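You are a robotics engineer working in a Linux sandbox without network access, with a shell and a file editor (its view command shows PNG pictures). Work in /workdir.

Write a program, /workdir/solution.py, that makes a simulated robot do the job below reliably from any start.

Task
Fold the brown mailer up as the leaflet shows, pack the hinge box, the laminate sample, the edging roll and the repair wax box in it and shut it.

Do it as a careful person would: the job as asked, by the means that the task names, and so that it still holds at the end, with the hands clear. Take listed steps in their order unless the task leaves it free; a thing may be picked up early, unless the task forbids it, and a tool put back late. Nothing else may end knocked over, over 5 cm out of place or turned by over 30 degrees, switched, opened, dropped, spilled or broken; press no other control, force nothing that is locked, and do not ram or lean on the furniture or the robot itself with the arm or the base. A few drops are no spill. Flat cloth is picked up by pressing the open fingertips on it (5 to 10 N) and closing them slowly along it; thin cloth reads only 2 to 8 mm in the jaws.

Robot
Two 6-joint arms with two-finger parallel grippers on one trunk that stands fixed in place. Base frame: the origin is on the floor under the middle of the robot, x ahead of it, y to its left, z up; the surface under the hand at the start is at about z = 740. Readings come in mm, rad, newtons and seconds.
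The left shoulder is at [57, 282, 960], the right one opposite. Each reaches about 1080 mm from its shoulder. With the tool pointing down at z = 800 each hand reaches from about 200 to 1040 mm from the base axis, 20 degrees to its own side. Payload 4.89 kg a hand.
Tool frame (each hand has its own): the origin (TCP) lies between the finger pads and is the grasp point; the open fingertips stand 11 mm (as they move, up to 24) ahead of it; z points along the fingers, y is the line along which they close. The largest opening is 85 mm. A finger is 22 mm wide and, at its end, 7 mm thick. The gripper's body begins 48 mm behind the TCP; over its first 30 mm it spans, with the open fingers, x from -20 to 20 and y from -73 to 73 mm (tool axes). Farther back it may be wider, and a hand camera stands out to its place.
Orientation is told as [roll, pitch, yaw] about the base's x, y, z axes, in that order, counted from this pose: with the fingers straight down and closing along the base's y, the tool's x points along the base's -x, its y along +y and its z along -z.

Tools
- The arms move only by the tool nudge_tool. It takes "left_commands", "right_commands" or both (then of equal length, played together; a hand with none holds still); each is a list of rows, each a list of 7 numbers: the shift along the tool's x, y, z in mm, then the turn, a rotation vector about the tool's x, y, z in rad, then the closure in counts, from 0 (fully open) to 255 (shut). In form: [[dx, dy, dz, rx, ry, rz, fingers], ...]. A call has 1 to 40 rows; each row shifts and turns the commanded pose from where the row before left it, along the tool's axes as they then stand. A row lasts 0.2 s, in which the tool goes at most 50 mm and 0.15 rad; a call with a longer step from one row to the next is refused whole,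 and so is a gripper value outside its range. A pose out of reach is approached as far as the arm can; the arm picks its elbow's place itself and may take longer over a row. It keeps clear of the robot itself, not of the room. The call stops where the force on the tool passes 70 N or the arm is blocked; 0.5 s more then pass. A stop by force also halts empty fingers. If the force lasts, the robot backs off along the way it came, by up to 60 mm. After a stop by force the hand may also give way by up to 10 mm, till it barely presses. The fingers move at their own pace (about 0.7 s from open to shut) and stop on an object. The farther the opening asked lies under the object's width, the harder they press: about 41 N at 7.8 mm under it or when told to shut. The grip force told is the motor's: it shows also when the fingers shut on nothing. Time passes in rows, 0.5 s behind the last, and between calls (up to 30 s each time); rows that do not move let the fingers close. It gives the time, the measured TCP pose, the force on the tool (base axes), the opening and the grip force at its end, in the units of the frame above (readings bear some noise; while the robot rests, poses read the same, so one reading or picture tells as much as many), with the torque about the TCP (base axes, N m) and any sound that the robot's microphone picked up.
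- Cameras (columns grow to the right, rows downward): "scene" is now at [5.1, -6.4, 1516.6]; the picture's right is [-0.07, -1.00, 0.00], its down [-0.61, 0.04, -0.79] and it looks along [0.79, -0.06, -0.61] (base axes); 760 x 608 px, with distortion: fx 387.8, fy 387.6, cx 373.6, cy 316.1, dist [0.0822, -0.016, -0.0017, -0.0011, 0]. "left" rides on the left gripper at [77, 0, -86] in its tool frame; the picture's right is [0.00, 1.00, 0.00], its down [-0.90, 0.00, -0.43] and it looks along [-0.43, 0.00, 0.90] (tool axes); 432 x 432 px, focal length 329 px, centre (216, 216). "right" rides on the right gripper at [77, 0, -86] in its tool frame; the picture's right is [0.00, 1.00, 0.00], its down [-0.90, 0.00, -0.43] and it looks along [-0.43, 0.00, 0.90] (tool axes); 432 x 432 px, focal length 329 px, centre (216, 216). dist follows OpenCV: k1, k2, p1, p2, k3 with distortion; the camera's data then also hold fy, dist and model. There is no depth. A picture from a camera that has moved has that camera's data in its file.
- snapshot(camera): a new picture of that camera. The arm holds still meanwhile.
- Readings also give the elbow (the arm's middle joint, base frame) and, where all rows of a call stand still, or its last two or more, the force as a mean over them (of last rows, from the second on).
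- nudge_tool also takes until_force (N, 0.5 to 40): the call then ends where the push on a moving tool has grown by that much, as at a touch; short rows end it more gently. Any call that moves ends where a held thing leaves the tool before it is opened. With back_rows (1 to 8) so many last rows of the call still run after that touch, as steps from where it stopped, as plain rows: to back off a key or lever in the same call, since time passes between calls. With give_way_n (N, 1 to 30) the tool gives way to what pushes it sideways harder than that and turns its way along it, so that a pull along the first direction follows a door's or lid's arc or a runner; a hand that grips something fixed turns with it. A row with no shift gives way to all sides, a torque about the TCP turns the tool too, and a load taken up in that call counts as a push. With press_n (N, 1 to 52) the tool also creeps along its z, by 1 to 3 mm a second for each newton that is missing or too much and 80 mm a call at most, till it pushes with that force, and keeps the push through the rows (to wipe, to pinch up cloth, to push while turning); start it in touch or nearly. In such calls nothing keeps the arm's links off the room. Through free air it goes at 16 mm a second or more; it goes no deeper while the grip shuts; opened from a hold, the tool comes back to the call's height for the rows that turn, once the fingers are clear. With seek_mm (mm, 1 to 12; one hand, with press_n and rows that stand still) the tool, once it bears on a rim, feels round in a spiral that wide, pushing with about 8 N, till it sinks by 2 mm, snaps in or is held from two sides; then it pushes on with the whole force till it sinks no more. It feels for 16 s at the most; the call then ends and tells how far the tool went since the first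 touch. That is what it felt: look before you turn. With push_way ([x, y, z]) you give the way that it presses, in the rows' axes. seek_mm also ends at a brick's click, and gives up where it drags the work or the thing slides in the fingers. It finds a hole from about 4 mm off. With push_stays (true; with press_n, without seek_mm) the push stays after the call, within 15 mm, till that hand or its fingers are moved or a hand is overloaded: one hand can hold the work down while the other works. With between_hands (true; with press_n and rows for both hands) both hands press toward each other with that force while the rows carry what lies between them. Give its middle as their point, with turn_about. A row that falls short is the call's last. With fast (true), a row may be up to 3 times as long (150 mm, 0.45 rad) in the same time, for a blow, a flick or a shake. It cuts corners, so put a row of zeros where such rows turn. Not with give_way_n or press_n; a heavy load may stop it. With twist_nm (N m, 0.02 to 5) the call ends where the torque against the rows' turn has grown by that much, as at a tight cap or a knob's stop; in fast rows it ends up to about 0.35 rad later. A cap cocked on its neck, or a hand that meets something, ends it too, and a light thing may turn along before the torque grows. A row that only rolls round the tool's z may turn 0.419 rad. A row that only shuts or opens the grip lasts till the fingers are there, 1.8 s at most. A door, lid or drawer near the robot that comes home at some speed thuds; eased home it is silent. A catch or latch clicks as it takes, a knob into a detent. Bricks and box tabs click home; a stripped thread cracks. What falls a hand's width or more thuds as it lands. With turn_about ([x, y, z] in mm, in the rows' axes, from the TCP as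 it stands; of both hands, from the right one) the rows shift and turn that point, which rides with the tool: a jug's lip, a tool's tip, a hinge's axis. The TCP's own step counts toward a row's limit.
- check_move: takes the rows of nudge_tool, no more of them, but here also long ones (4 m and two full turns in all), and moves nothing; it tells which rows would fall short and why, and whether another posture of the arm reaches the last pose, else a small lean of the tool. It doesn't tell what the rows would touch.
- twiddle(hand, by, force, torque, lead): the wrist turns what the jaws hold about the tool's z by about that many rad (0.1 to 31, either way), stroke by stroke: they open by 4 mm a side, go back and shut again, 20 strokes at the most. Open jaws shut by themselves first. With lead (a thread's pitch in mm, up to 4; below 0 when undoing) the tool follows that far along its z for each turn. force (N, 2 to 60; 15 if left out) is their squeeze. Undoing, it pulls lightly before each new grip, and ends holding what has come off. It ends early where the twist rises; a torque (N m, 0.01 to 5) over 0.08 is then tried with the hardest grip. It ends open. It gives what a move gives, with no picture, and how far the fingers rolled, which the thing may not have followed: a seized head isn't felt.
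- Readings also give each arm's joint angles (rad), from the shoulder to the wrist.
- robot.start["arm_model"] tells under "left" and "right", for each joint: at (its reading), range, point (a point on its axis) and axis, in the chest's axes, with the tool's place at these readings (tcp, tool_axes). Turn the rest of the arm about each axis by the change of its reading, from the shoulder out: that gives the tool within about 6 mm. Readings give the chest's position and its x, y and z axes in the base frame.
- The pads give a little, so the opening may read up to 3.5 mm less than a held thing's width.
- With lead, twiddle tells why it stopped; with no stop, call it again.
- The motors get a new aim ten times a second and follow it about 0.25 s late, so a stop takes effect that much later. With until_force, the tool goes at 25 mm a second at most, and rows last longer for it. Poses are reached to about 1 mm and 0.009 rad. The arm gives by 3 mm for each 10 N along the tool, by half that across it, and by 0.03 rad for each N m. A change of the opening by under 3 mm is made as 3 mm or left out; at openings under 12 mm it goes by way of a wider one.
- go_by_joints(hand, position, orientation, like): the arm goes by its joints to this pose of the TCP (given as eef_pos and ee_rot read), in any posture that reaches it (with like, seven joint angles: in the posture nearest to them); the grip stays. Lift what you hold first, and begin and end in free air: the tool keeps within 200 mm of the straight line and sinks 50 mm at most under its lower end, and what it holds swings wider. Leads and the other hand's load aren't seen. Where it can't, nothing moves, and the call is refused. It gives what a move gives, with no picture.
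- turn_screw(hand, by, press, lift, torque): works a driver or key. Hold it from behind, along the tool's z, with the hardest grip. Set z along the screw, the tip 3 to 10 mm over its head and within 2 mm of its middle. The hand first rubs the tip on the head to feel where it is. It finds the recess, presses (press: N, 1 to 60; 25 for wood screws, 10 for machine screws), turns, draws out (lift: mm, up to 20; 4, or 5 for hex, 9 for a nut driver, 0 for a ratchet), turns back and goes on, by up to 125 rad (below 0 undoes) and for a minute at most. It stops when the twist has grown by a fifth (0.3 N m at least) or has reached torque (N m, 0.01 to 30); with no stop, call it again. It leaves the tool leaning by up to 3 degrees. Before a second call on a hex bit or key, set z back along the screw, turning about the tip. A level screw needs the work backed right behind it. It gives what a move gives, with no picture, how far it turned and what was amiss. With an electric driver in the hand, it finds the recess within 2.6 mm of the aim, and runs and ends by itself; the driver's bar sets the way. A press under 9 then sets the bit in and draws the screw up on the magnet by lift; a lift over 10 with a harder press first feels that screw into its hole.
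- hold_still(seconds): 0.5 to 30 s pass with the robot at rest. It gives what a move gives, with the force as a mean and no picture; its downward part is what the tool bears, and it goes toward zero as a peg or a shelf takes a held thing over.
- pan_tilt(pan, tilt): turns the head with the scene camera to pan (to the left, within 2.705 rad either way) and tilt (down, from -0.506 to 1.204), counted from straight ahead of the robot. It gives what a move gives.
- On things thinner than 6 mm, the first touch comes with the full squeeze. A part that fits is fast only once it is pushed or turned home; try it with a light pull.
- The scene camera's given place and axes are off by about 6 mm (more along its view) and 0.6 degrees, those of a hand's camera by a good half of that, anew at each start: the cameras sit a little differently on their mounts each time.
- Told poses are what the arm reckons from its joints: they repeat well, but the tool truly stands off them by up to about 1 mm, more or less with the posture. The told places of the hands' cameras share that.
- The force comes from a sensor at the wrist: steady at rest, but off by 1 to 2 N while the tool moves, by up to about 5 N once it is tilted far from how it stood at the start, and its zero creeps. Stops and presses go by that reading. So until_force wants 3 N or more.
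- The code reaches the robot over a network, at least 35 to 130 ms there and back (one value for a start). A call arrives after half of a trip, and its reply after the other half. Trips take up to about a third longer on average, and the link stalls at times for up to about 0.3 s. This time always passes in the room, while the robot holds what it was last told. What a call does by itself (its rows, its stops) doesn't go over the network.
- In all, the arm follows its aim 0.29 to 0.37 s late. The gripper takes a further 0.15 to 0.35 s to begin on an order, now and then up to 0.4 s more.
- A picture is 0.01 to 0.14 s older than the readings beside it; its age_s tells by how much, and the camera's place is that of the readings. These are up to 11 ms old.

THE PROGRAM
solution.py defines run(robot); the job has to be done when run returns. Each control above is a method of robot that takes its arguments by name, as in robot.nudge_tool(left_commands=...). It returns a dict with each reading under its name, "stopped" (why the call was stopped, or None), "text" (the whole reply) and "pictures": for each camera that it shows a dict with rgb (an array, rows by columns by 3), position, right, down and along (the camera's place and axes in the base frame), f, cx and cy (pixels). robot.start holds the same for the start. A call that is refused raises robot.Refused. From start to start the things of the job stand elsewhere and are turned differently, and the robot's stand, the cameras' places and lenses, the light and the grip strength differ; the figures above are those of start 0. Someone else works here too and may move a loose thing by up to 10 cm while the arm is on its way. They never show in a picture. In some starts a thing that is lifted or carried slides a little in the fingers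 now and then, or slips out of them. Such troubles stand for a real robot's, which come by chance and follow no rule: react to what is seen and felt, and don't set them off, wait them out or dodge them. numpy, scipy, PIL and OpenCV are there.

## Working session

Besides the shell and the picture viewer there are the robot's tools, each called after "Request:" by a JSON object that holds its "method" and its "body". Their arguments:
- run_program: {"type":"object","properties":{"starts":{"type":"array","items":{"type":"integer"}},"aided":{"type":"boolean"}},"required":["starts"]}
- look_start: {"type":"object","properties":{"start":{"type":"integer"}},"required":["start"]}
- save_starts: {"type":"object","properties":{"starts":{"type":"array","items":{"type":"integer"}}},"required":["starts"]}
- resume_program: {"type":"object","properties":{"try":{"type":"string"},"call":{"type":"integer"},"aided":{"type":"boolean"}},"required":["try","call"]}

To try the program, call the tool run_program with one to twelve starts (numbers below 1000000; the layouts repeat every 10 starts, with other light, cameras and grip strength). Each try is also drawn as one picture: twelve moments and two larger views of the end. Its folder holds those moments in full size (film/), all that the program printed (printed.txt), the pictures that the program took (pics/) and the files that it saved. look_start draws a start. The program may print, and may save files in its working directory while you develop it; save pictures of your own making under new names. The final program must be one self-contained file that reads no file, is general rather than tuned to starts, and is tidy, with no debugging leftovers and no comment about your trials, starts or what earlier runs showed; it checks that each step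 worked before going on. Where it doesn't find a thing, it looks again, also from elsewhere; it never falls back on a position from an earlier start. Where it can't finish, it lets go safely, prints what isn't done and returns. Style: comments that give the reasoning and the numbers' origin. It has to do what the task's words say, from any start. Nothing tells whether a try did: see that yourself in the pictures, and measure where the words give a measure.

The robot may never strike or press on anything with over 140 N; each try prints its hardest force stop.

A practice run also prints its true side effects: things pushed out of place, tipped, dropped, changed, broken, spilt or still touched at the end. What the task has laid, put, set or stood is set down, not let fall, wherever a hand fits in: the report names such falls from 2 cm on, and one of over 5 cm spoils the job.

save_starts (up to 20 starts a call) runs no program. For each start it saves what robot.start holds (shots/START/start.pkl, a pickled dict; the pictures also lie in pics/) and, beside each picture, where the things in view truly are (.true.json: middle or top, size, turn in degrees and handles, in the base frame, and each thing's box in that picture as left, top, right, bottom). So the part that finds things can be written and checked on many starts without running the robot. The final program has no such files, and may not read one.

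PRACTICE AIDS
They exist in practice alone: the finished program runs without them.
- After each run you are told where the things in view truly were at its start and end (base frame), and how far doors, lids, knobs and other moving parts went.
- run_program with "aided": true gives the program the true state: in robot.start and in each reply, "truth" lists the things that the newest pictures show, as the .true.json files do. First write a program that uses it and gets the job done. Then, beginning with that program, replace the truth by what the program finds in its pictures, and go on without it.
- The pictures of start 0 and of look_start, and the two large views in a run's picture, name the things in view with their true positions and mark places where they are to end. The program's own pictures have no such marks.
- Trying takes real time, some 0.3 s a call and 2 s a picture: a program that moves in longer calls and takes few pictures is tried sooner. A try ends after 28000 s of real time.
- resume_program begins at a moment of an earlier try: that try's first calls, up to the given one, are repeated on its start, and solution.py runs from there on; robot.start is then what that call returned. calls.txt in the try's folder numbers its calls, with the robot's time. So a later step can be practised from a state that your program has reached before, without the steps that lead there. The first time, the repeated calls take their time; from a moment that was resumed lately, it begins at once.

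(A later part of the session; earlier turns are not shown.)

Request:
{"method": "run_program", "body": {"starts": [1,2,4,6,8,9], "aided": true}}

```text
start 1: the program ran to its end; ended at 396 s after 212 calls; force stops 1, the hardest at 84 N; side effects: none; picture: runs/049_start1/film.png
truly, at the start (base frame, mm): brown mailer middle [753.0, -91.0, 741.0], turned -112.0 degrees; hinge box middle [892.0, 211.0, 749.0], turned 38.0 degrees; brown mailer inside top [757.0, -93.0, 743.0], turned -112.0 degrees; laminate sample middle [969.0, -405.0, 749.0], turned -93.0 degrees; edging roll middle [825.0, -462.0, 749.0], turned -170.0 degrees; repair wax box middle [750.0, 348.0, 748.0], turned 64.0 degrees; brown mailer right inner wall middle [678.0, -281.0, 741.0], turned to 0.0 degrees (shut 90.0, open 0.0); brown mailer right wall top middle [690.0, -249.0, 741.0], turned to 0.0 degrees (shut 90.0, open 0.0); brown mailer right outer wall middle [703.0, -217.0, 741.0], turned to 0.0 degrees (shut 90.0, open 0.0); brown mailer right back ear middle [793.0, -246.0, 741.0], turned to 0.0 degrees (shut 90.0, open 0.0); brown mailer right front ear middle [618.0, -176.0, 741.0], turned to -0.0 degrees (shut 90.0, open 0.0); brown mailer right lid wing middle [888.0, -270.0, 741.0], turned to 0.0 degrees (shut 90.0, open 0.0); brown mailer left front ear middle [714.0, 63.0, 741.0], turned to -0.0 degrees (shut 90.0, open 0.0); brown mailer front wall middle [665.0, -56.0, 741.0], turned to 0.0 degrees (shut 90.0, open 0.0); brown mailer back wall middle [842.0, -127.0, 741.0], turned to -0.0 degrees (shut 90.0, open 0.0)
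truly, at the end (base frame, mm): brown mailer middle [679.0, -76.0, 741.0], turned -81.0 degrees; hinge box middle [745.0, 228.0, 749.0], turned 37.0 degrees; brown mailer inside top [683.0, -76.0, 743.0], turned -81.0 degrees; laminate sample middle [969.0, -405.0, 749.0], turned -93.0 degrees; edging roll middle [825.0, -462.0, 749.0], turned -170.0 degrees; repair wax box middle [750.0, 348.0, 748.0], turned 64.0 degrees; brown mailer lid middle [773.0, -62.0, 860.0], turned to -26.2 degrees (shut 90.0, open 0.0); brown mailer tuck flap middle [815.0, -55.0, 939.0], turned to -0.0 degrees (shut 90.0, open 0.0); brown mailer right inner wall middle [700.0, -211.0, 828.0], turned to 1.1 degrees (shut 90.0, open 0.0); brown mailer left lid wing middle [755.0, 52.0, 861.0], turned to 1.3 degrees (shut 90.0, open 0.0); brown mailer left wall top middle [663.0, 23.0, 804.0], turned to 92.9 degrees (shut 90.0, open 0.0); brown mailer right wall top middle [701.0, -217.0, 794.0], turned to 49.1 degrees (shut 90.0, open 0.0); brown mailer right front ear middle [660.0, -182.0, 771.0], turned to 87.9 degrees (shut 90.0, open 0.0); brown mailer right lid wing middle [791.0, -176.0, 861.0], turned to 0.6 degrees (shut 90.0, open 0.0); brown mailer back wall middle [743.0, -66.0, 773.0], turned to 88.2 degrees (shut 90.0, open 0.0); brown mailer left inner wall middle [664.0, 19.0, 773.0], turned to 86.4 degrees (shut 90.0, open 0.0)
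truly, parts that move: brown mailer right inner wall turns from 90 (shut) to 0 (open) degrees: 0 at the start, 0 to 11.5 on the way, 1.1 at the end; brown mailer right wall top turns from 90 (shut) to 0 (open) degrees: 0 at the start, 0 to 91.1 on the way, 49.1 at the end; brown mailer right outer wall turns from 90 (shut) to 0 (open) degrees: 0 at the start, 0 to 90.6 on the way, 50.9 at the end; brown mailer right back ear turns from 90 (shut) to 0 (open) degrees: 0 at the start, -78.9 to 156.1 on the way, 86.3 at the end; brown mailer right front ear turns from 90 (shut) to 0 (open) degrees: -0 at the start, -76.3 to 158.4 on the way, 87.9 at the end; brown mailer right lid wing turns from 90 (shut) to 0 (open) degrees: 0 at the start, -11.5 to 55 on the way, 0.6 at the end; brown mailer left front ear turns from 90 (shut) to 0 (open) degrees: -0 at the start, -78.9 to 158.9 on the way, 89.6 at the end; brown mailer front wall turns from 90 (shut) to 0 (open) degrees: 0 at the start, -1.9 to 161.6 on the way, 91 at the end
TROUBLE rroll the arm was stopped: stopped in row 9 (right hand): the force on the tool passed its limit at 84 N (the readings are from after the stop); the commanded pose is now the measured one

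start 2: the program ran to its end; ended at 405 s after 227 calls; force stops 0; side effects: none; picture: runs/049_start2/film.png
truly, at the start (base frame, mm): brown mailer middle [762.0, -21.0, 741.0], turned -123.0 degrees; hinge box middle [907.0, 308.0, 749.0], turned -68.0 degrees; brown mailer inside top [766.0, -23.0, 743.0], turned -123.0 degrees; laminate sample middle [806.0, -443.0, 749.0], turned -57.0 degrees; edging roll middle [721.0, -332.0, 749.0], turned -97.0 degrees; repair wax box middle [638.0, 191.0, 748.0], turned 31.0 degrees; brown mailer left front ear middle [754.0, 139.0, 741.0], turned to -0.0 degrees (shut 90.0, open 0.0); brown mailer front wall middle [683.0, 32.0, 741.0], turned to 0.0 degrees (shut 90.0, open 0.0); brown mailer left wall top middle [856.0, 121.0, 741.0], turned to 0.0 degrees (shut 90.0, open 0.0); brown mailer left outer wall middle [837.0, 92.0, 741.0], turned to 0.0 degrees (shut 90.0, open 0.0); brown mailer left inner wall middle [875.0, 150.0, 741.0], turned to 0.0 degrees (shut 90.0, open 0.0); brown mailer right inner wall middle [650.0, -191.0, 741.0], turned to 0.0 degrees (shut 90.0, open 0.0); brown mailer right wall top middle [669.0, -162.0, 741.0], turned to 0.0 degrees (shut 90.0, open 0.0); brown mailer right front ear middle [613.0, -76.0, 741.0], turned to -0.0 degrees (shut 90.0, open 0.0); brown mailer right outer wall middle [688.0, -133.0, 741.0], turned to 0.0 degrees (shut 90.0, open 0.0); brown mailer left back ear middle [912.0, 35.0, 741.0], turned to 0.0 degrees (shut 90.0, open 0.0)
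truly, at the end (base frame, mm): brown mailer middle [610.0, -26.0, 741.0], turned -90.0 degrees; hinge box middle [654.0, 358.0, 749.0], turned -69.0 degrees; brown mailer inside top [614.0, -26.0, 743.0], turned -90.0 degrees; laminate sample middle [806.0, -443.0, 749.0], turned -57.0 degrees; edging roll middle [721.0, -332.0, 749.0], turned -97.0 degrees; repair wax box middle [714.0, 277.0, 748.0], turned 30.0 degrees; brown mailer tuck flap middle [727.0, -27.0, 948.0], turned to -0.0 degrees (shut 90.0, open 0.0); brown mailer lid middle [696.0, -27.0, 863.0], turned to -20.3 degrees (shut 90.0, open 0.0); brown mailer left lid wing middle [697.0, 89.0, 864.0], turned to 1.4 degrees (shut 90.0, open 0.0); brown mailer right lid wing middle [684.0, -139.0, 869.0], turned to 32.8 degrees (shut 90.0, open 0.0); brown mailer left inner wall middle [611.0, 87.0, 809.0], turned to 67.1 degrees (shut 90.0, open 0.0); brown mailer left wall top middle [611.0, 116.0, 794.0], turned to 39.7 degrees (shut 90.0, open 0.0); brown mailer left front ear middle [577.0, 75.0, 771.0], turned to 88.2 degrees (shut 90.0, open 0.0); brown mailer left back ear middle [647.0, 75.0, 772.0], turned to 87.1 degrees (shut 90.0, open 0.0); brown mailer left outer wall middle [611.0, 97.0, 766.0], turned to 51.5 degrees (shut 90.0, open 0.0); brown mailer back wall middle [674.0, -27.0, 773.0], turned to 90.0 degrees (shut 90.0, open 0.0)
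truly, parts that move: brown mailer left front ear turns from 90 (shut) to 0 (open) degrees: -0 at the start, -78.9 to 159 on the way, 88.2 at the end; brown mailer front wall turns from 90 (shut) to 0 (open) degrees: 0 at the start, -1.8 to 161.7 on the way, 91.3 at the end; brown mailer left wall top turns from 90 (shut) to 0 (open) degrees: 0 at the start, 0 to 70.9 on the way, 39.7 at the end; brown mailer left outer wall turns from 90 (shut) to 0 (open) degrees: 0 at the start, 0 to 90.2 on the way, 51.5 at the end; brown mailer left inner wall turns from 90 (shut) to 0 (open) degrees: 0 at the start, 0 to 113.3 on the way, 67.1 at the end; brown mailer right inner wall turns from 90 (shut) to 0 (open) degrees: 0 at the start, 0 to 0 on the way, -0 at the end; brown mailer right wall top turns from 90 (shut) to 0 (open) degrees: 0 at the start, 0 to 0.1 on the way, 0.1 at the end; brown mailer right front ear turns from 90 (shut) to 0 (open) degrees: -0 at the start, -77 to 158.7 on the way, 87.8 at the end
TROUBLE lroll the tabs of the left wall did not click home

start 4: the program ran to its end; ended at 721 s after 402 calls; force stops 0; side effects: none; picture: runs/049_start4/film.png
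truly, at the start (base frame, mm): brown mailer middle [745.0, 28.0, 741.0], turned -101.0 degrees; hinge box middle [750.0, 361.0, 749.0], turned -165.0 degrees; brown mailer inside top [749.0, 28.0, 743.0], turned -101.0 degrees; laminate sample middle [797.0, -330.0, 749.0], turned -84.0 degrees; edging roll middle [701.0, -380.0, 749.0], turned 41.0 degrees; repair wax box middle [930.0, 274.0, 748.0], turned 171.0 degrees; brown mailer left front ear middle [678.0, 173.0, 741.0], turned to -0.0 degrees (shut 90.0, open 0.0); brown mailer left wall top middle [778.0, 195.0, 741.0], turned to 0.0 degrees (shut 90.0, open 0.0); brown mailer left outer wall middle [771.0, 161.0, 741.0], turned to 0.0 degrees (shut 90.0, open 0.0); brown mailer left inner wall middle [784.0, 229.0, 741.0], turned to 0.0 degrees (shut 90.0, open 0.0); brown mailer front wall middle [652.0, 47.0, 741.0], turned to 0.0 degrees (shut 90.0, open 0.0); brown mailer right inner wall middle [706.0, -172.0, 741.0], turned to 0.0 degrees (shut 90.0, open 0.0); brown mailer right wall top middle [713.0, -138.0, 741.0], turned to 0.0 degrees (shut 90.0, open 0.0); brown mailer left back ear middle [862.0, 137.0, 741.0], turned to 0.0 degrees (shut 90.0, open 0.0); brown mailer right outer wall middle [719.0, -104.0, 741.0], turned to 0.0 degrees (shut 90.0, open 0.0); brown mailer right back ear middle [813.0, -116.0, 741.0], turned to 0.0 degrees (shut 90.0, open 0.0)
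truly, at the end (base frame, mm): brown mailer left wall top middle [703.0, 126.0, 804.0], turned to 93.0 degrees (shut 90.0, open 0.0); brown mailer right wall top middle [703.0, -75.0, 804.0], turned to 92.9 degrees (shut 90.0, open 0.0); brown mailer left outer wall middle [703.0, 129.0, 773.0], turned to 89.6 degrees (shut 90.0, open 0.0); brown mailer right outer wall middle [703.0, -78.0, 773.0], turned to 89.6 degrees (shut 90.0, open 0.0); brown mailer left inner wall middle [703.0, 122.0, 773.0], turned to 86.4 degrees (shut 90.0, open 0.0); brown mailer left lid wing middle [704.0, 116.0, 779.0], turned to 94.5 degrees (shut 90.0, open 0.0); brown mailer right lid wing middle [703.0, -66.0, 779.0], turned to 92.4 degrees (shut 90.0, open 0.0); brown mailer right inner wall middle [703.0, -71.0, 773.0], turned to 86.5 degrees (shut 90.0, open 0.0); brown mailer lid middle [704.0, 25.0, 802.0], turned to 91.5 degrees (shut 90.0, open 0.0); brown mailer tuck flap middle [642.0, 26.0, 772.0], turned to 88.1 degrees (shut 90.0, open 0.0); brown mailer front wall middle [639.0, 26.0, 773.0], turned to 89.8 degrees (shut 90.0, open 0.0); brown mailer back wall middle [767.0, 25.0, 773.0], turned to 90.6 degrees (shut 90.0, open 0.0); leaflet middle [1100.0, 406.0, 873.0], turned -88.0 degrees
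truly, parts that move: brown mailer left front ear turns from 90 (shut) to 0 (open) degrees: -0 at the start, -78.9 to 159.9 on the way, 89.6 at the end; brown mailer left wall top turns from 90 (shut) to 0 (open) degrees: 0 at the start, 0 to 94.3 on the way, 93 at the end; brown mailer left outer wall turns from 90 (shut) to 0 (open) degrees: 0 at the start, 0 to 90.4 on the way, 89.6 at the end; brown mailer left inner wall turns from 90 (shut) to 0 (open) degrees: 0 at the start, 0 to 109.4 on the way, 86.4 at the end; brown mailer front wall turns from 90 (shut) to 0 (open) degrees: 0 at the start, -2 to 161.7 on the way, 89.8 at the end; brown mailer right inner wall turns from 90 (shut) to 0 (open) degrees: 0 at the start, 0 to 109.4 on the way, 86.5 at the end; brown mailer right wall top turns from 90 (shut) to 0 (open) degrees: 0 at the start, 0 to 94 on the way, 92.9 at the end; brown mailer left back ear turns from 90 (shut) to 0 (open) degrees: 0 at the start, -78.9 to 156.6 on the way, 89.6 at the end
done 720.6

start 6: the program ran to its end; ended at 385 s after 219 calls; force stops 0; side effects: none; picture: runs/049_start6/film.png
truly, at the start (base frame, mm): brown mailer middle [717.0, 27.0, 741.0], turned -103.0 degrees; hinge box middle [700.0, 378.0, 749.0], turned 67.0 degrees; brown mailer inside top [721.0, 26.0, 743.0], turned -103.0 degrees; laminate sample middle [778.0, -335.0, 749.0], turned 136.0 degrees; edging roll middle [846.0, -241.0, 749.0], turned 57.0 degrees; repair wax box middle [884.0, 230.0, 748.0], turned 13.0 degrees; brown mailer left front ear middle [655.0, 173.0, 741.0], turned to -0.0 degrees (shut 90.0, open 0.0); brown mailer left inner wall middle [764.0, 225.0, 741.0], turned to 0.0 degrees (shut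 90.0, open 0.0); brown mailer left wall top middle [756.0, 192.0, 741.0], turned to 0.0 degrees (shut 90.0, open 0.0); brown mailer left outer wall middle [748.0, 158.0, 741.0], turned to 0.0 degrees (shut 90.0, open 0.0); brown mailer front wall middle [624.0, 49.0, 741.0], turned to 0.0 degrees (shut 90.0, open 0.0); brown mailer left back ear middle [838.0, 130.0, 741.0], turned to 0.0 degrees (shut 90.0, open 0.0); brown mailer right inner wall middle [670.0, -172.0, 741.0], turned to 0.0 degrees (shut 90.0, open 0.0); brown mailer right wall top middle [678.0, -139.0, 741.0], turned to 0.0 degrees (shut 90.0, open 0.0); brown mailer right front ear middle [596.0, -77.0, 741.0], turned to -0.0 degrees (shut 90.0, open 0.0); brown mailer right outer wall middle [686.0, -105.0, 741.0], turned to 0.0 degrees (shut 90.0, open 0.0)
truly, at the end (base frame, mm): brown mailer middle [612.0, 20.0, 741.0], turned -89.0 degrees; hinge box middle [700.0, 378.0, 749.0], turned 67.0 degrees; brown mailer inside top [616.0, 20.0, 743.0], turned -89.0 degrees; laminate sample middle [778.0, -335.0, 749.0], turned 136.0 degrees; edging roll middle [654.0, -292.0, 749.0], turned 57.0 degrees; repair wax box middle [794.0, 327.0, 748.0], turned 12.0 degrees; brown mailer tuck flap middle [723.0, 22.0, 949.0], turned to -0.0 degrees (shut 90.0, open 0.0); brown mailer lid middle [695.0, 21.0, 864.0], turned to -19.5 degrees (shut 90.0, open 0.0); brown mailer left lid wing middle [693.0, 137.0, 865.0], turned to 1.4 degrees (shut 90.0, open 0.0); brown mailer right lid wing middle [684.0, -91.0, 869.0], turned to 33.2 degrees (shut 90.0, open 0.0); brown mailer left inner wall middle [611.0, 134.0, 810.0], turned to 66.2 degrees (shut 90.0, open 0.0); brown mailer left wall top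 middle [610.0, 163.0, 794.0], turned to 39.4 degrees (shut 90.0, open 0.0); brown mailer left front ear middle [576.0, 120.0, 771.0], turned to 88.2 degrees (shut 90.0, open 0.0); brown mailer left back ear middle [646.0, 121.0, 771.0], turned to 88.7 degrees (shut 90.0, open 0.0); brown mailer left outer wall middle [611.0, 143.0, 766.0], turned to 51.3 degrees (shut 90.0, open 0.0); brown mailer back wall middle [676.0, 21.0, 773.0], turned to 91.2 degrees (shut 90.0, open 0.0)
truly, parts that move: brown mailer left front ear turns from 90 (shut) to 0 (open) degrees: -0 at the start, -78.9 to 158.9 on the way, 88.2 at the end; brown mailer left inner wall turns from 90 (shut) to 0 (open) degrees: 0 at the start, 0 to 111.1 on the way, 66.2 at the end; brown mailer left wall top turns from 90 (shut) to 0 (open) degrees: 0 at the start, 0 to 70.4 on the way, 39.4 at the end; brown mailer left outer wall turns from 90 (shut) to 0 (open) degrees: 0 at the start, 0 to 90.3 on the way, 51.3 at the end; brown mailer front wall turns from 90 (shut) to 0 (open) degrees: 0 at the start, -1.9 to 161.6 on the way, 91.3 at the end; brown mailer left back ear turns from 90 (shut) to 0 (open) degrees: 0 at the start, -78.7 to 157.9 on the way, 88.7 at the end; brown mailer right inner wall turns from 90 (shut) to 0 (open) degrees: 0 at the start, 0 to 0 on the way, -0 at the end; brown mailer right wall top turns from 90 (shut) to 0 (open) degrees: 0 at the start, 0 to 0.1 on the way, 0.1 at the end
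TROUBLE lroll the tabs of the left wall did not click home

start 8: the program ran to its end; ended at 1015 s after 571 calls; force stops 0; side effects: none; picture: runs/049_start8/film.png
truly, at the start (base frame, mm): brown mailer middle [877.0, -80.0, 741.0], turned 132.0 degrees; hinge box middle [694.0, 195.0, 749.0], turned 69.0 degrees; brown mailer inside top [874.0, -83.0, 743.0], turned 132.0 degrees; laminate sample middle [847.0, -392.0, 749.0], turned -133.0 degrees; edging roll middle [740.0, -442.0, 749.0], turned 10.0 degrees; repair wax box middle [801.0, 174.0, 748.0], turned 15.0 degrees; brown mailer tuck flap middle [667.0, -266.0, 741.0], turned to -0.0 degrees (shut 90.0, open 0.0); brown mailer lid middle [735.0, -206.0, 741.0], turned to 0.0 degrees (shut 90.0, open 0.0); brown mailer left lid wing middle [810.0, -293.0, 741.0], turned to 0.0 degrees (shut 90.0, open 0.0); brown mailer right lid wing middle [657.0, -120.0, 741.0], turned to 0.0 degrees (shut 90.0, open 0.0); brown mailer right inner wall middle [741.0, 73.0, 741.0], turned to 0.0 degrees (shut 90.0, open 0.0); brown mailer back wall middle [805.0, -144.0, 741.0], turned to -0.0 degrees (shut 90.0, open 0.0); brown mailer right wall top middle [764.0, 47.0, 741.0], turned to 0.0 degrees (shut 90.0, open 0.0); brown mailer left back ear middle [891.0, -239.0, 741.0], turned to 0.0 degrees (shut 90.0, open 0.0); brown mailer right back ear middle [721.0, -46.0, 741.0], turned to 0.0 degrees (shut 90.0, open 0.0); brown mailer right outer wall middle [787.0, 21.0, 741.0], turned to 0.0 degrees (shut 90.0, open 0.0)
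truly, at the end (base frame, mm): brown mailer left wall top middle [656.0, 24.0, 804.0], turned to 92.7 degrees (shut 90.0, open 0.0); brown mailer right wall top middle [659.0, -176.0, 804.0], turned to 93.1 degrees (shut 90.0, open 0.0); brown mailer left outer wall middle [656.0, 28.0, 773.0], turned to 89.6 degrees (shut 90.0, open 0.0); brown mailer right outer wall middle [659.0, -179.0, 773.0], turned to 89.6 degrees (shut 90.0, open 0.0); brown mailer left lid wing middle [656.0, 15.0, 779.0], turned to 93.2 degrees (shut 90.0, open 0.0); brown mailer left inner wall middle [656.0, 21.0, 773.0], turned to 86.7 degrees (shut 90.0, open 0.0); brown mailer right lid wing middle [659.0, -166.0, 779.0], turned to 93.1 degrees (shut 90.0, open 0.0); brown mailer right inner wall middle [659.0, -172.0, 773.0], turned to 86.2 degrees (shut 90.0, open 0.0); brown mailer lid middle [658.0, -76.0, 802.0], turned to 90.9 degrees (shut 90.0, open 0.0); brown mailer tuck flap middle [596.0, -76.0, 772.0], turned to 88.7 degrees (shut 90.0, open 0.0); brown mailer front wall middle [593.0, -76.0, 773.0], turned to 89.2 degrees (shut 90.0, open 0.0); brown mailer back wall middle [721.0, -75.0, 773.0], turned to 91.2 degrees (shut 90.0, open 0.0); leaflet middle [1026.0, 322.0, 873.0], turned -91.0 degrees
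truly, parts that move: brown mailer tuck flap turns from 90 (shut) to 0 (open) degrees: -0 at the start, -0 to 111.4 on the way, 88.7 at the end; brown mailer lid turns from 90 (shut) to 0 (open) degrees: 0 at the start, -52.3 to 90.9 on the way, 90.9 at the end; brown mailer left lid wing turns from 90 (shut) to 0 (open) degrees: 0 at the start, 0 to 161.1 on the way, 93.2 at the end; brown mailer right lid wing turns from 90 (shut) to 0 (open) degrees: 0 at the start, -16.3 to 160.9 on the way, 93.1 at the end; brown mailer right inner wall turns from 90 (shut) to 0 (open) degrees: 0 at the start, 0 to 109.5 on the way, 86.2 at the end; brown mailer back wall turns from 90 (shut) to 0 (open) degrees: -0 at the start, -0.7 to 161.4 on the way, 91.2 at the end; brown mailer right wall top turns from 90 (shut) to 0 (open) degrees: 0 at the start, 0 to 94.4 on the way, 93.1 at the end; brown mailer left back ear turns from 90 (shut) to 0 (open) degrees: 0 at the start, -78.9 to 154.3 on the way, 89.6 at the end
Trying again: a pose is out of reach.
The edging roll slipped out of the fingers.
done 1014.8

start 9: the program ran to its end; ended at 257 s after 165 calls; force stops 0; side effects: none; picture: runs/049_start9/film.png
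truly, at the start (base frame, mm): brown mailer middle [774.0, -227.0, 741.0], turned 7.0 degrees; hinge box middle [718.0, 123.0, 749.0], turned -128.0 degrees; brown mailer inside top [773.0, -223.0, 743.0], turned 7.0 degrees; laminate sample middle [825.0, -482.0, 749.0], turned 9.0 degrees; edging roll middle [711.0, -457.0, 749.0], turned -171.0 degrees; repair wax box middle [764.0, 251.0, 748.0], turned 131.0 degrees; brown mailer left lid wing middle [634.0, -53.0, 741.0], turned to 0.0 degrees (shut 90.0, open 0.0); brown mailer tuck flap middle [738.0, 50.0, 741.0], turned to -0.0 degrees (shut 90.0, open 0.0); brown mailer lid middle [749.0, -39.0, 741.0], turned to 0.0 degrees (shut 90.0, open 0.0); brown mailer left inner wall middle [571.0, -253.0, 741.0], turned to -0.0 degrees (shut 90.0, open 0.0); brown mailer left front ear middle [658.0, -337.0, 741.0], turned to -0.0 degrees (shut 90.0, open 0.0); brown mailer left back ear middle [634.0, -150.0, 741.0], turned to 0.0 degrees (shut 90.0, open 0.0); brown mailer left wall top middle [605.0, -249.0, 741.0], turned to -0.0 degrees (shut 90.0, open 0.0); brown mailer left outer wall middle [640.0, -244.0, 741.0], turned to -0.0 degrees (shut 90.0, open 0.0); brown mailer back wall middle [761.0, -132.0, 741.0], turned to -0.0 degrees (shut 90.0, open 0.0); brown mailer right lid wing middle [864.0, -23.0, 741.0], turned to 0.0 degrees (shut 90.0, open 0.0)
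truly, at the end (base frame, mm): brown mailer middle [610.0, -129.0, 741.0], turned -89.0 degrees; hinge box middle [696.0, 179.0, 749.0], turned -128.0 degrees; brown mailer inside top [614.0, -129.0, 743.0], turned -89.0 degrees; laminate sample middle [825.0, -482.0, 749.0], turned 9.0 degrees; edging roll middle [653.0, -501.0, 749.0], turned -171.0 degrees; repair wax box middle [764.0, 251.0, 748.0], turned 131.0 degrees; brown mailer lid middle [702.0, -127.0, 861.0], turned to -23.6 degrees (shut 90.0, open 0.0); brown mailer tuck flap middle [741.0, -126.0, 943.0], turned to 0.1 degrees (shut 90.0, open 0.0); brown mailer left lid wing middle [700.0, -11.0, 862.0], turned to 0.2 degrees (shut 90.0, open 0.0); brown mailer back wall middle [675.0, -127.0, 773.0], turned to 88.2 degrees (shut 90.0, open 0.0); brown mailer right lid wing middle [694.0, -238.0, 868.0], turned to 33.2 degrees (shut 90.0, open 0.0); brown mailer left back ear middle [692.0, -6.0, 771.0], turned to -43.2 degrees (shut 90.0, open 0.0); brown mailer front wall middle [514.0, -131.0, 741.0], turned to -1.5 degrees (shut 90.0, open 0.0); brown mailer left outer wall middle [607.0, 6.0, 742.0], turned to 0.0 degrees (shut 90.0, open 0.0); brown mailer right front ear middle [518.0, -259.0, 741.0], turned to 0.0 degrees (shut 90.0, open 0.0); brown mailer left wall top middle [606.0, 41.0, 742.0], turned to 0.1 degrees (shut 90.0, open 0.0)
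truly, parts that move: brown mailer left lid wing turns from 90 (shut) to 0 (open) degrees: 0 at the start, 0 to 0.2 on the way, 0.2 at the end; brown mailer tuck flap turns from 90 (shut) to 0 (open) degrees: -0 at the start, -0 to 0.1 on the way, 0.1 at the end; brown mailer lid turns from 90 (shut) to 0 (open) degrees: 0 at the start, -52.7 to 6 on the way, -23.6 at the end; brown mailer left inner wall turns from 90 (shut) to 0 (open) degrees: -0 at the start, -0 to -0 on the way, 0 at the end; brown mailer left front ear turns from 90 (shut) to 0 (open) degrees: -0 at the start, -0 to 0.1 on the way, 0.1 at the end; brown mailer left back ear turns from 90 (shut) to 0 (open) degrees: 0 at the start, -78.9 to 0.2 on the way, -43.2 at the end; brown mailer left wall top turns from 90 (shut) to 0 (open) degrees: -0 at the start, -0 to 0.1 on the way, 0.1 at the end; brown mailer left outer wall turns from 90 (shut) to 0 (open) degrees: -0 at the start, -0 to -0 on the way, 0 at the end
Trying again: a pose is out of reach.
Trying again: a pose is out of reach.
TROUBLE front a pose is out of reach
```

```bash
cd /workdir; f(){ sed 's/bw=[0-9]* fw=[0-9]* //; s/lbe=90 lfe=90 //; s/ rbe=[0-9]* rfe=[0-9]*//; s/ l=-[0-9]*//; s/TEXT.*stopped.*/STOP/'; }; for n in 2 6; do echo == $n; sed -n '/step lroll/,$p' runs/049_start$n/log.txt | grep -E "lower|press_tabs" | grep " L\[" | head -14 | sed 's/ R\[[^]]*\]F\[[^]]*\]//; s/press_tabs:[0-9]*//; s/lower:[0-9]*//' | f | cut -c1-100; done; for n in 4 8 1; do echo == $n; sed -n '/step lroll/,/step swap2/p' runs/049_start$n/log.txt | grep -E "lower|press_tabs" | grep " L\[" | head -8 | sed 's/ R\[[^]]*\]F\[[^]]*\]//; s/press_tabs:[0-9]*//; s/lower:[0-9]*//' | f | cut -c1-110; done
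```

```text
== 2
191  L[-99,6,24]F[-3,-4,2]g13/3 | [-1,2,1]y-0 liw=110 low=90 lwt=66
192  L[-99,7,14]F[-5,-3,18]g13/3 | [-1,2,1]y-0 liw=107 low=90 lwt=69
193  L[-101,7,14]F[-2,-2,16]g10/20 | [-1,2,1]y-0 liw=111 low=90 lwt=69
194  L[-101,7,14]F[-3,-6,30]g10/20 | [-1,2,1]y-0 liw=111 low=90 lwt=69
195  L[-101,7,14]F[-4,-6,43]g10/19 | [-1,2,1]y-0 liw=110 low=90 lwt=70
196  L[-101,7,14]F[-5,-7,52]g10/19 | [-1,2,1]y-0 liw=110 low=90 lwt=70
197  L[-101,7,14]F[1,0,2]g10/19 | [-1,2,1]y-0 liw=110 low=90 lwt=70
198  L[-100,7,15]F[-1,0,4]g14/1 | [-1,2,1]y-0 liw=109 low=90 lwt=68
199  L[-98,7,24]F[1,-2,0]g15/1 | [-1,2,1]y-0 liw=108 low=90 lwt=65
200  L[-98,7,13]F[-4,-3,27]g15/5 | [-1,2,1]y-0 liw=104 low=90 lwt=71
201  L[-101,7,14]F[-4,-3,27]g10/19 | [-1,1,1]y-0 liw=111 low=90 lwt=70
202  L[-101,7,14]F[-4,-4,40]g10/20 | [-1,1,1]y-0 liw=110 low=90 lwt=70
203  L[-101,7,13]F[-4,-4,42]g10/20 | [-1,1,1]y-0 liw=110 low=90 lwt=70
204  L[-101,7,13]F[-5,-5,50]g10/20 | [-1,1,1]y-0 liw=110 low=90 lwt=70
== 6
181  L[-99,0,16]F[0,1,2]g13/1 | [0,1,1]y-0 liw=109 low=90 lwt=67 STOP
183  L[-98,6,25]F[-1,-2,1]g12/2 | [0,1,1]y-0 liw=111 low=90 lwt=65
184  L[-98,6,15]F[-3,-3,17]g13/1 | [0,1,1]y-0 liw=107 low=90 lwt=70
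185  L[-100,6,14]F[0,-2,16]g10/14 | [0,1,1]y-0 liw=111 low=90 lwt=69
186  L[-100,6,14]F[-2,-3,30]g10/13 | [0,1,1]y-0 liw=111 low=90 lwt=69
187  L[-100,7,14]F[-4,-4,44]g10/13 | [0,1,1]y-0 liw=111 low=90 lwt=69
188  L[-100,7,14]F[-4,-5,50]g10/13 | [0,1,1]y-0 liw=110 low=90 lwt=70
189  L[-100,6,14]F[0,2,2]g10/12 | [0,1,1]y-0 liw=111 low=90 lwt=69
190  L[-100,6,15]F[1,1,3]g14/1 | [0,1,1]y-0 liw=109 low=90 lwt=68
191  L[-98,8,25]F[0,0,0]g14/1 | [0,1,1]y-0 liw=110 low=90 lwt=65
192  L[-99,7,14]F[-3,-4,25]g14/0 | [0,1,1]y-0 liw=106 low=90 lwt=70
193  L[-100,7,13]F[2,-1,24]g10/21 | [0,1,1]y-0 liw=111 low=90 lwt=70
194  L[-100,7,13]F[-1,-2,38]g10/20 | [0,1,1]y-0 liw=111 low=90 lwt=69
195  L[-100,7,13]F[-2,-2,41]g10/20 | [0,1,1]y-0 liw=111 low=90 lwt=69
== 4
154  L[-100,8,22]F[1,1,-1]g14/1 | [-3,3,1]y-1 liw=103 low=90 lwt=71 STOP
156  L[-101,8,24]F[-4,0,-3]g14/1 | [-3,2,1]y-1 liw=104 low=90 lwt=71
157  L[-100,7,15]F[-4,-1,13]g15/3 | [-3,2,1]y-1 liw=104 low=90 lwt=70
158  L[-103,7,15]F[-6,-1,14]g10/18 | [-3,2,1]y-1 liw=109 low=90 lwt=71
159  L[-103,7,15]F[-7,-1,24]g9/18 | [-3,2,1]y-1 liw=109 low=90 lwt=71
160  L[-103,7,14]F[-8,-3,36]g10/19 | [-3,2,1]y-1 liw=100 low=90 lwt=80 TEXT ['heard: click,click']
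161  L[-103,7,14]F[0,1,-4]g10/19 | [-3,2,1]y-1 liw=100 low=90 lwt=81
== 8
285  L[-99,7,25]F[-3,-2,-2]g14/2 | [0,2,1]y-1 liw=107 low=90 lwt=68
286  L[-98,7,15]F[-4,1,11]g13/2 | [0,2,1]y-1 liw=106 low=90 lwt=70
287  L[-101,8,15]F[-3,0,12]g10/18 | [0,2,1]y-1 liw=110 low=90 lwt=70
288  L[-100,8,15]F[-5,0,22]g10/17 | [0,2,1]y-1 liw=110 low=90 lwt=70
289  L[-101,8,13]F[-7,0,33]g10/18 | [0,2,1]y-1 liw=100 low=90 lwt=80 TEXT ['heard: click,click']
290  L[-100,8,13]F[-4,3,-5]g10/18 | [0,2,1]y-1 liw=100 low=90 lwt=81
== 1
164  L[-98,7,24]F[-3,-1,-2]g14/4 | [0,3,1]y-1 liw=108 low=90 lwt=67
165  L[-99,8,15]F[-6,1,12]g14/4 | [0,3,1]y-1 liw=106 low=90 lwt=70
166  L[-101,8,15]F[-3,2,12]g10/20 | [0,3,1]y-1 liw=111 low=90 lwt=69
167  L[-101,8,15]F[-7,-1,25]g10/20 | [0,3,1]y-1 liw=111 low=90 lwt=70
168  L[-101,8,13]F[-8,-2,34]g10/21 | [0,3,1]y-1 liw=102 low=90 lwt=78
169  L[-101,8,13]F[-9,-2,42]g10/20 | [0,3,1]y-1 liw=100 low=90 lwt=80 TEXT ['heard: click,click']
170  L[-101,8,13]F[-4,2,-2]g10/21 | [0,3,1]y-1 liw=99 low=90 lwt=81
```

```bash
cd /workdir && sed -n '/step wingb/,/Traceback/p' runs/049_start1/log.txt | sed 's/bw=[0-9]* fw=[0-9]* liw=[0-9]* low=[0-9]* lwt=[0-9]*//' | cut -c1-170; grep -B2 "step wingb" runs/049_start1/log.txt | cut -c1-120; grep -h "out of reach" runs/049_start[89]/log.txt | sed 's/| .*TEXT//' | cut -c1-250
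```

```text
#### step wingb after call 196
197 bend_wing_back:1237 L[-20,11,3]F[-3,-1,30] R[127,25,111]F[-1,-1,0] | [0,0,1]y1  l=-21 rbe=86 rfe=88 rlw=30
198 bend_wing_back:1238 L[-20,11,3]F[-3,-1,30] R[127,101,103]F[-1,-1,0] | [0,0,1]y1  l=-35 rbe=86 rfe=88 rlw=-12
199 bend_wing_back:1239 L[-20,11,3]F[-4,-1,29] R[127,26,110]F[-1,0,-1] | [0,0,1]y1  l=-28 rbe=86 rfe=88
#### step rroll after call 199
200 roll_side:1247 L[-20,11,3]F[-3,-2,30] R[152,-100,-28]F[-2,0,0] | [0,0,1]y1  l=-28 rbe=86 rfe=88
201 roll_side:1248 L[-20,11,3]F[-3,-1,29] R[151,-59,-27]F[-2,0,-1] | [0,0,1]y1  l=-28 rbe=86 rfe=88
202 roll_side:1249 L[-20,11,3]F[-3,2,29] R[122,-60,43]F[1,-3,-3] | [0,1,1]y2  l=-27 rbe=88 rfe=89 row=78
203 roll_side:1251 L[-19,14,3]F[1,9,26] R[141,-21,111]F[0,-1,0] | [1,15,1]y12  l=-26 rbe=89 rfe=89 riw=3 row=81 rwt=4
204 roll_side:1254 L[-19,14,3]F[-1,9,26] R[141,-21,116]F[0,-1,0]g55/0 | [1,15,1]y12  l=-26 rbe=90 rfe=90 riw=7 row=90 rwt=8
205 roll_side:1255 L[-19,14,3]F[0,9,27] R[86,-21,65]F[0,-2,3]g56/1 | [1,15,1]y12  l=-26 rbe=90 rfe=90 riw=12 row=90 rwt=80
206 roll_side:1257 L[-20,15,4]F[-3,-2,6] R[89,-19,63]F[2,-2,12]g41/3 | [1,16,1]y12  l=-26 rbe=96 rfe=97 riw=5 row=91 rwt=91 TEXT ['stopped in row 9 (right hand): the forc
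207 roll_side:1257 L[-20,15,3]F[1,11,29] R[90,-19,64]F[3,-2,9]g41/3 | [1,16,1]y12  l=-26 rbe=94 rfe=94 riw=5 row=90 rwt=90
Traceback (most recent call last):
194 press_base:1099 L[-20,11,3]F[-4,-1,29] | [0,1,1]y1 bw=89 fw=91 liw=86 low=90 lwt=93 l=-21 rbe=86 rfe=88 rlw=30
196 t=360 ## look [375] frame err [0.0, -0.4] -1.2 at [-6.3, -1.8] -1.7 bw=89/89 fw=92/91 liw=90/86 low=91/90 lwt=90/93 
#### step wingb after call 196
213 fold_front_wall:1193 L[-34,26,4]F[-2,2,39] R[33,-152,-22]F[0,1,0]  ["right hand out of reach,approached as far as the arm can: row 11 (row 11: the arm would meet the robot's body"]
149 fold_front_wall:1193 L[-35,25,4]F[-3,2,38] R[34,-152,-18]F[2,-1,2]  ["right hand out of reach,approached as far as the arm can: row 11 (row 11: the arm would meet the robot's body"]
155 fold_front_wall:1193 L[-35,25,4]F[-2,2,37] R[32,-151,-21]F[2,-1,2]  ["right hand out of reach,approached as far as the arm can: row 11 (row 11: the arm would meet the robot's body"]
161 fold_front_wall:1193 L[-35,25,4]F[-2,1,38] R[32,-151,-20]F[2,-1,2]  ["right hand out of reach,approached as far as the arm can: row 11 (row 11: the arm would meet the robot's body"]
    raise Trouble('a pose is out of reach')
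<run_path>.Trouble: a pose is out of reach
```

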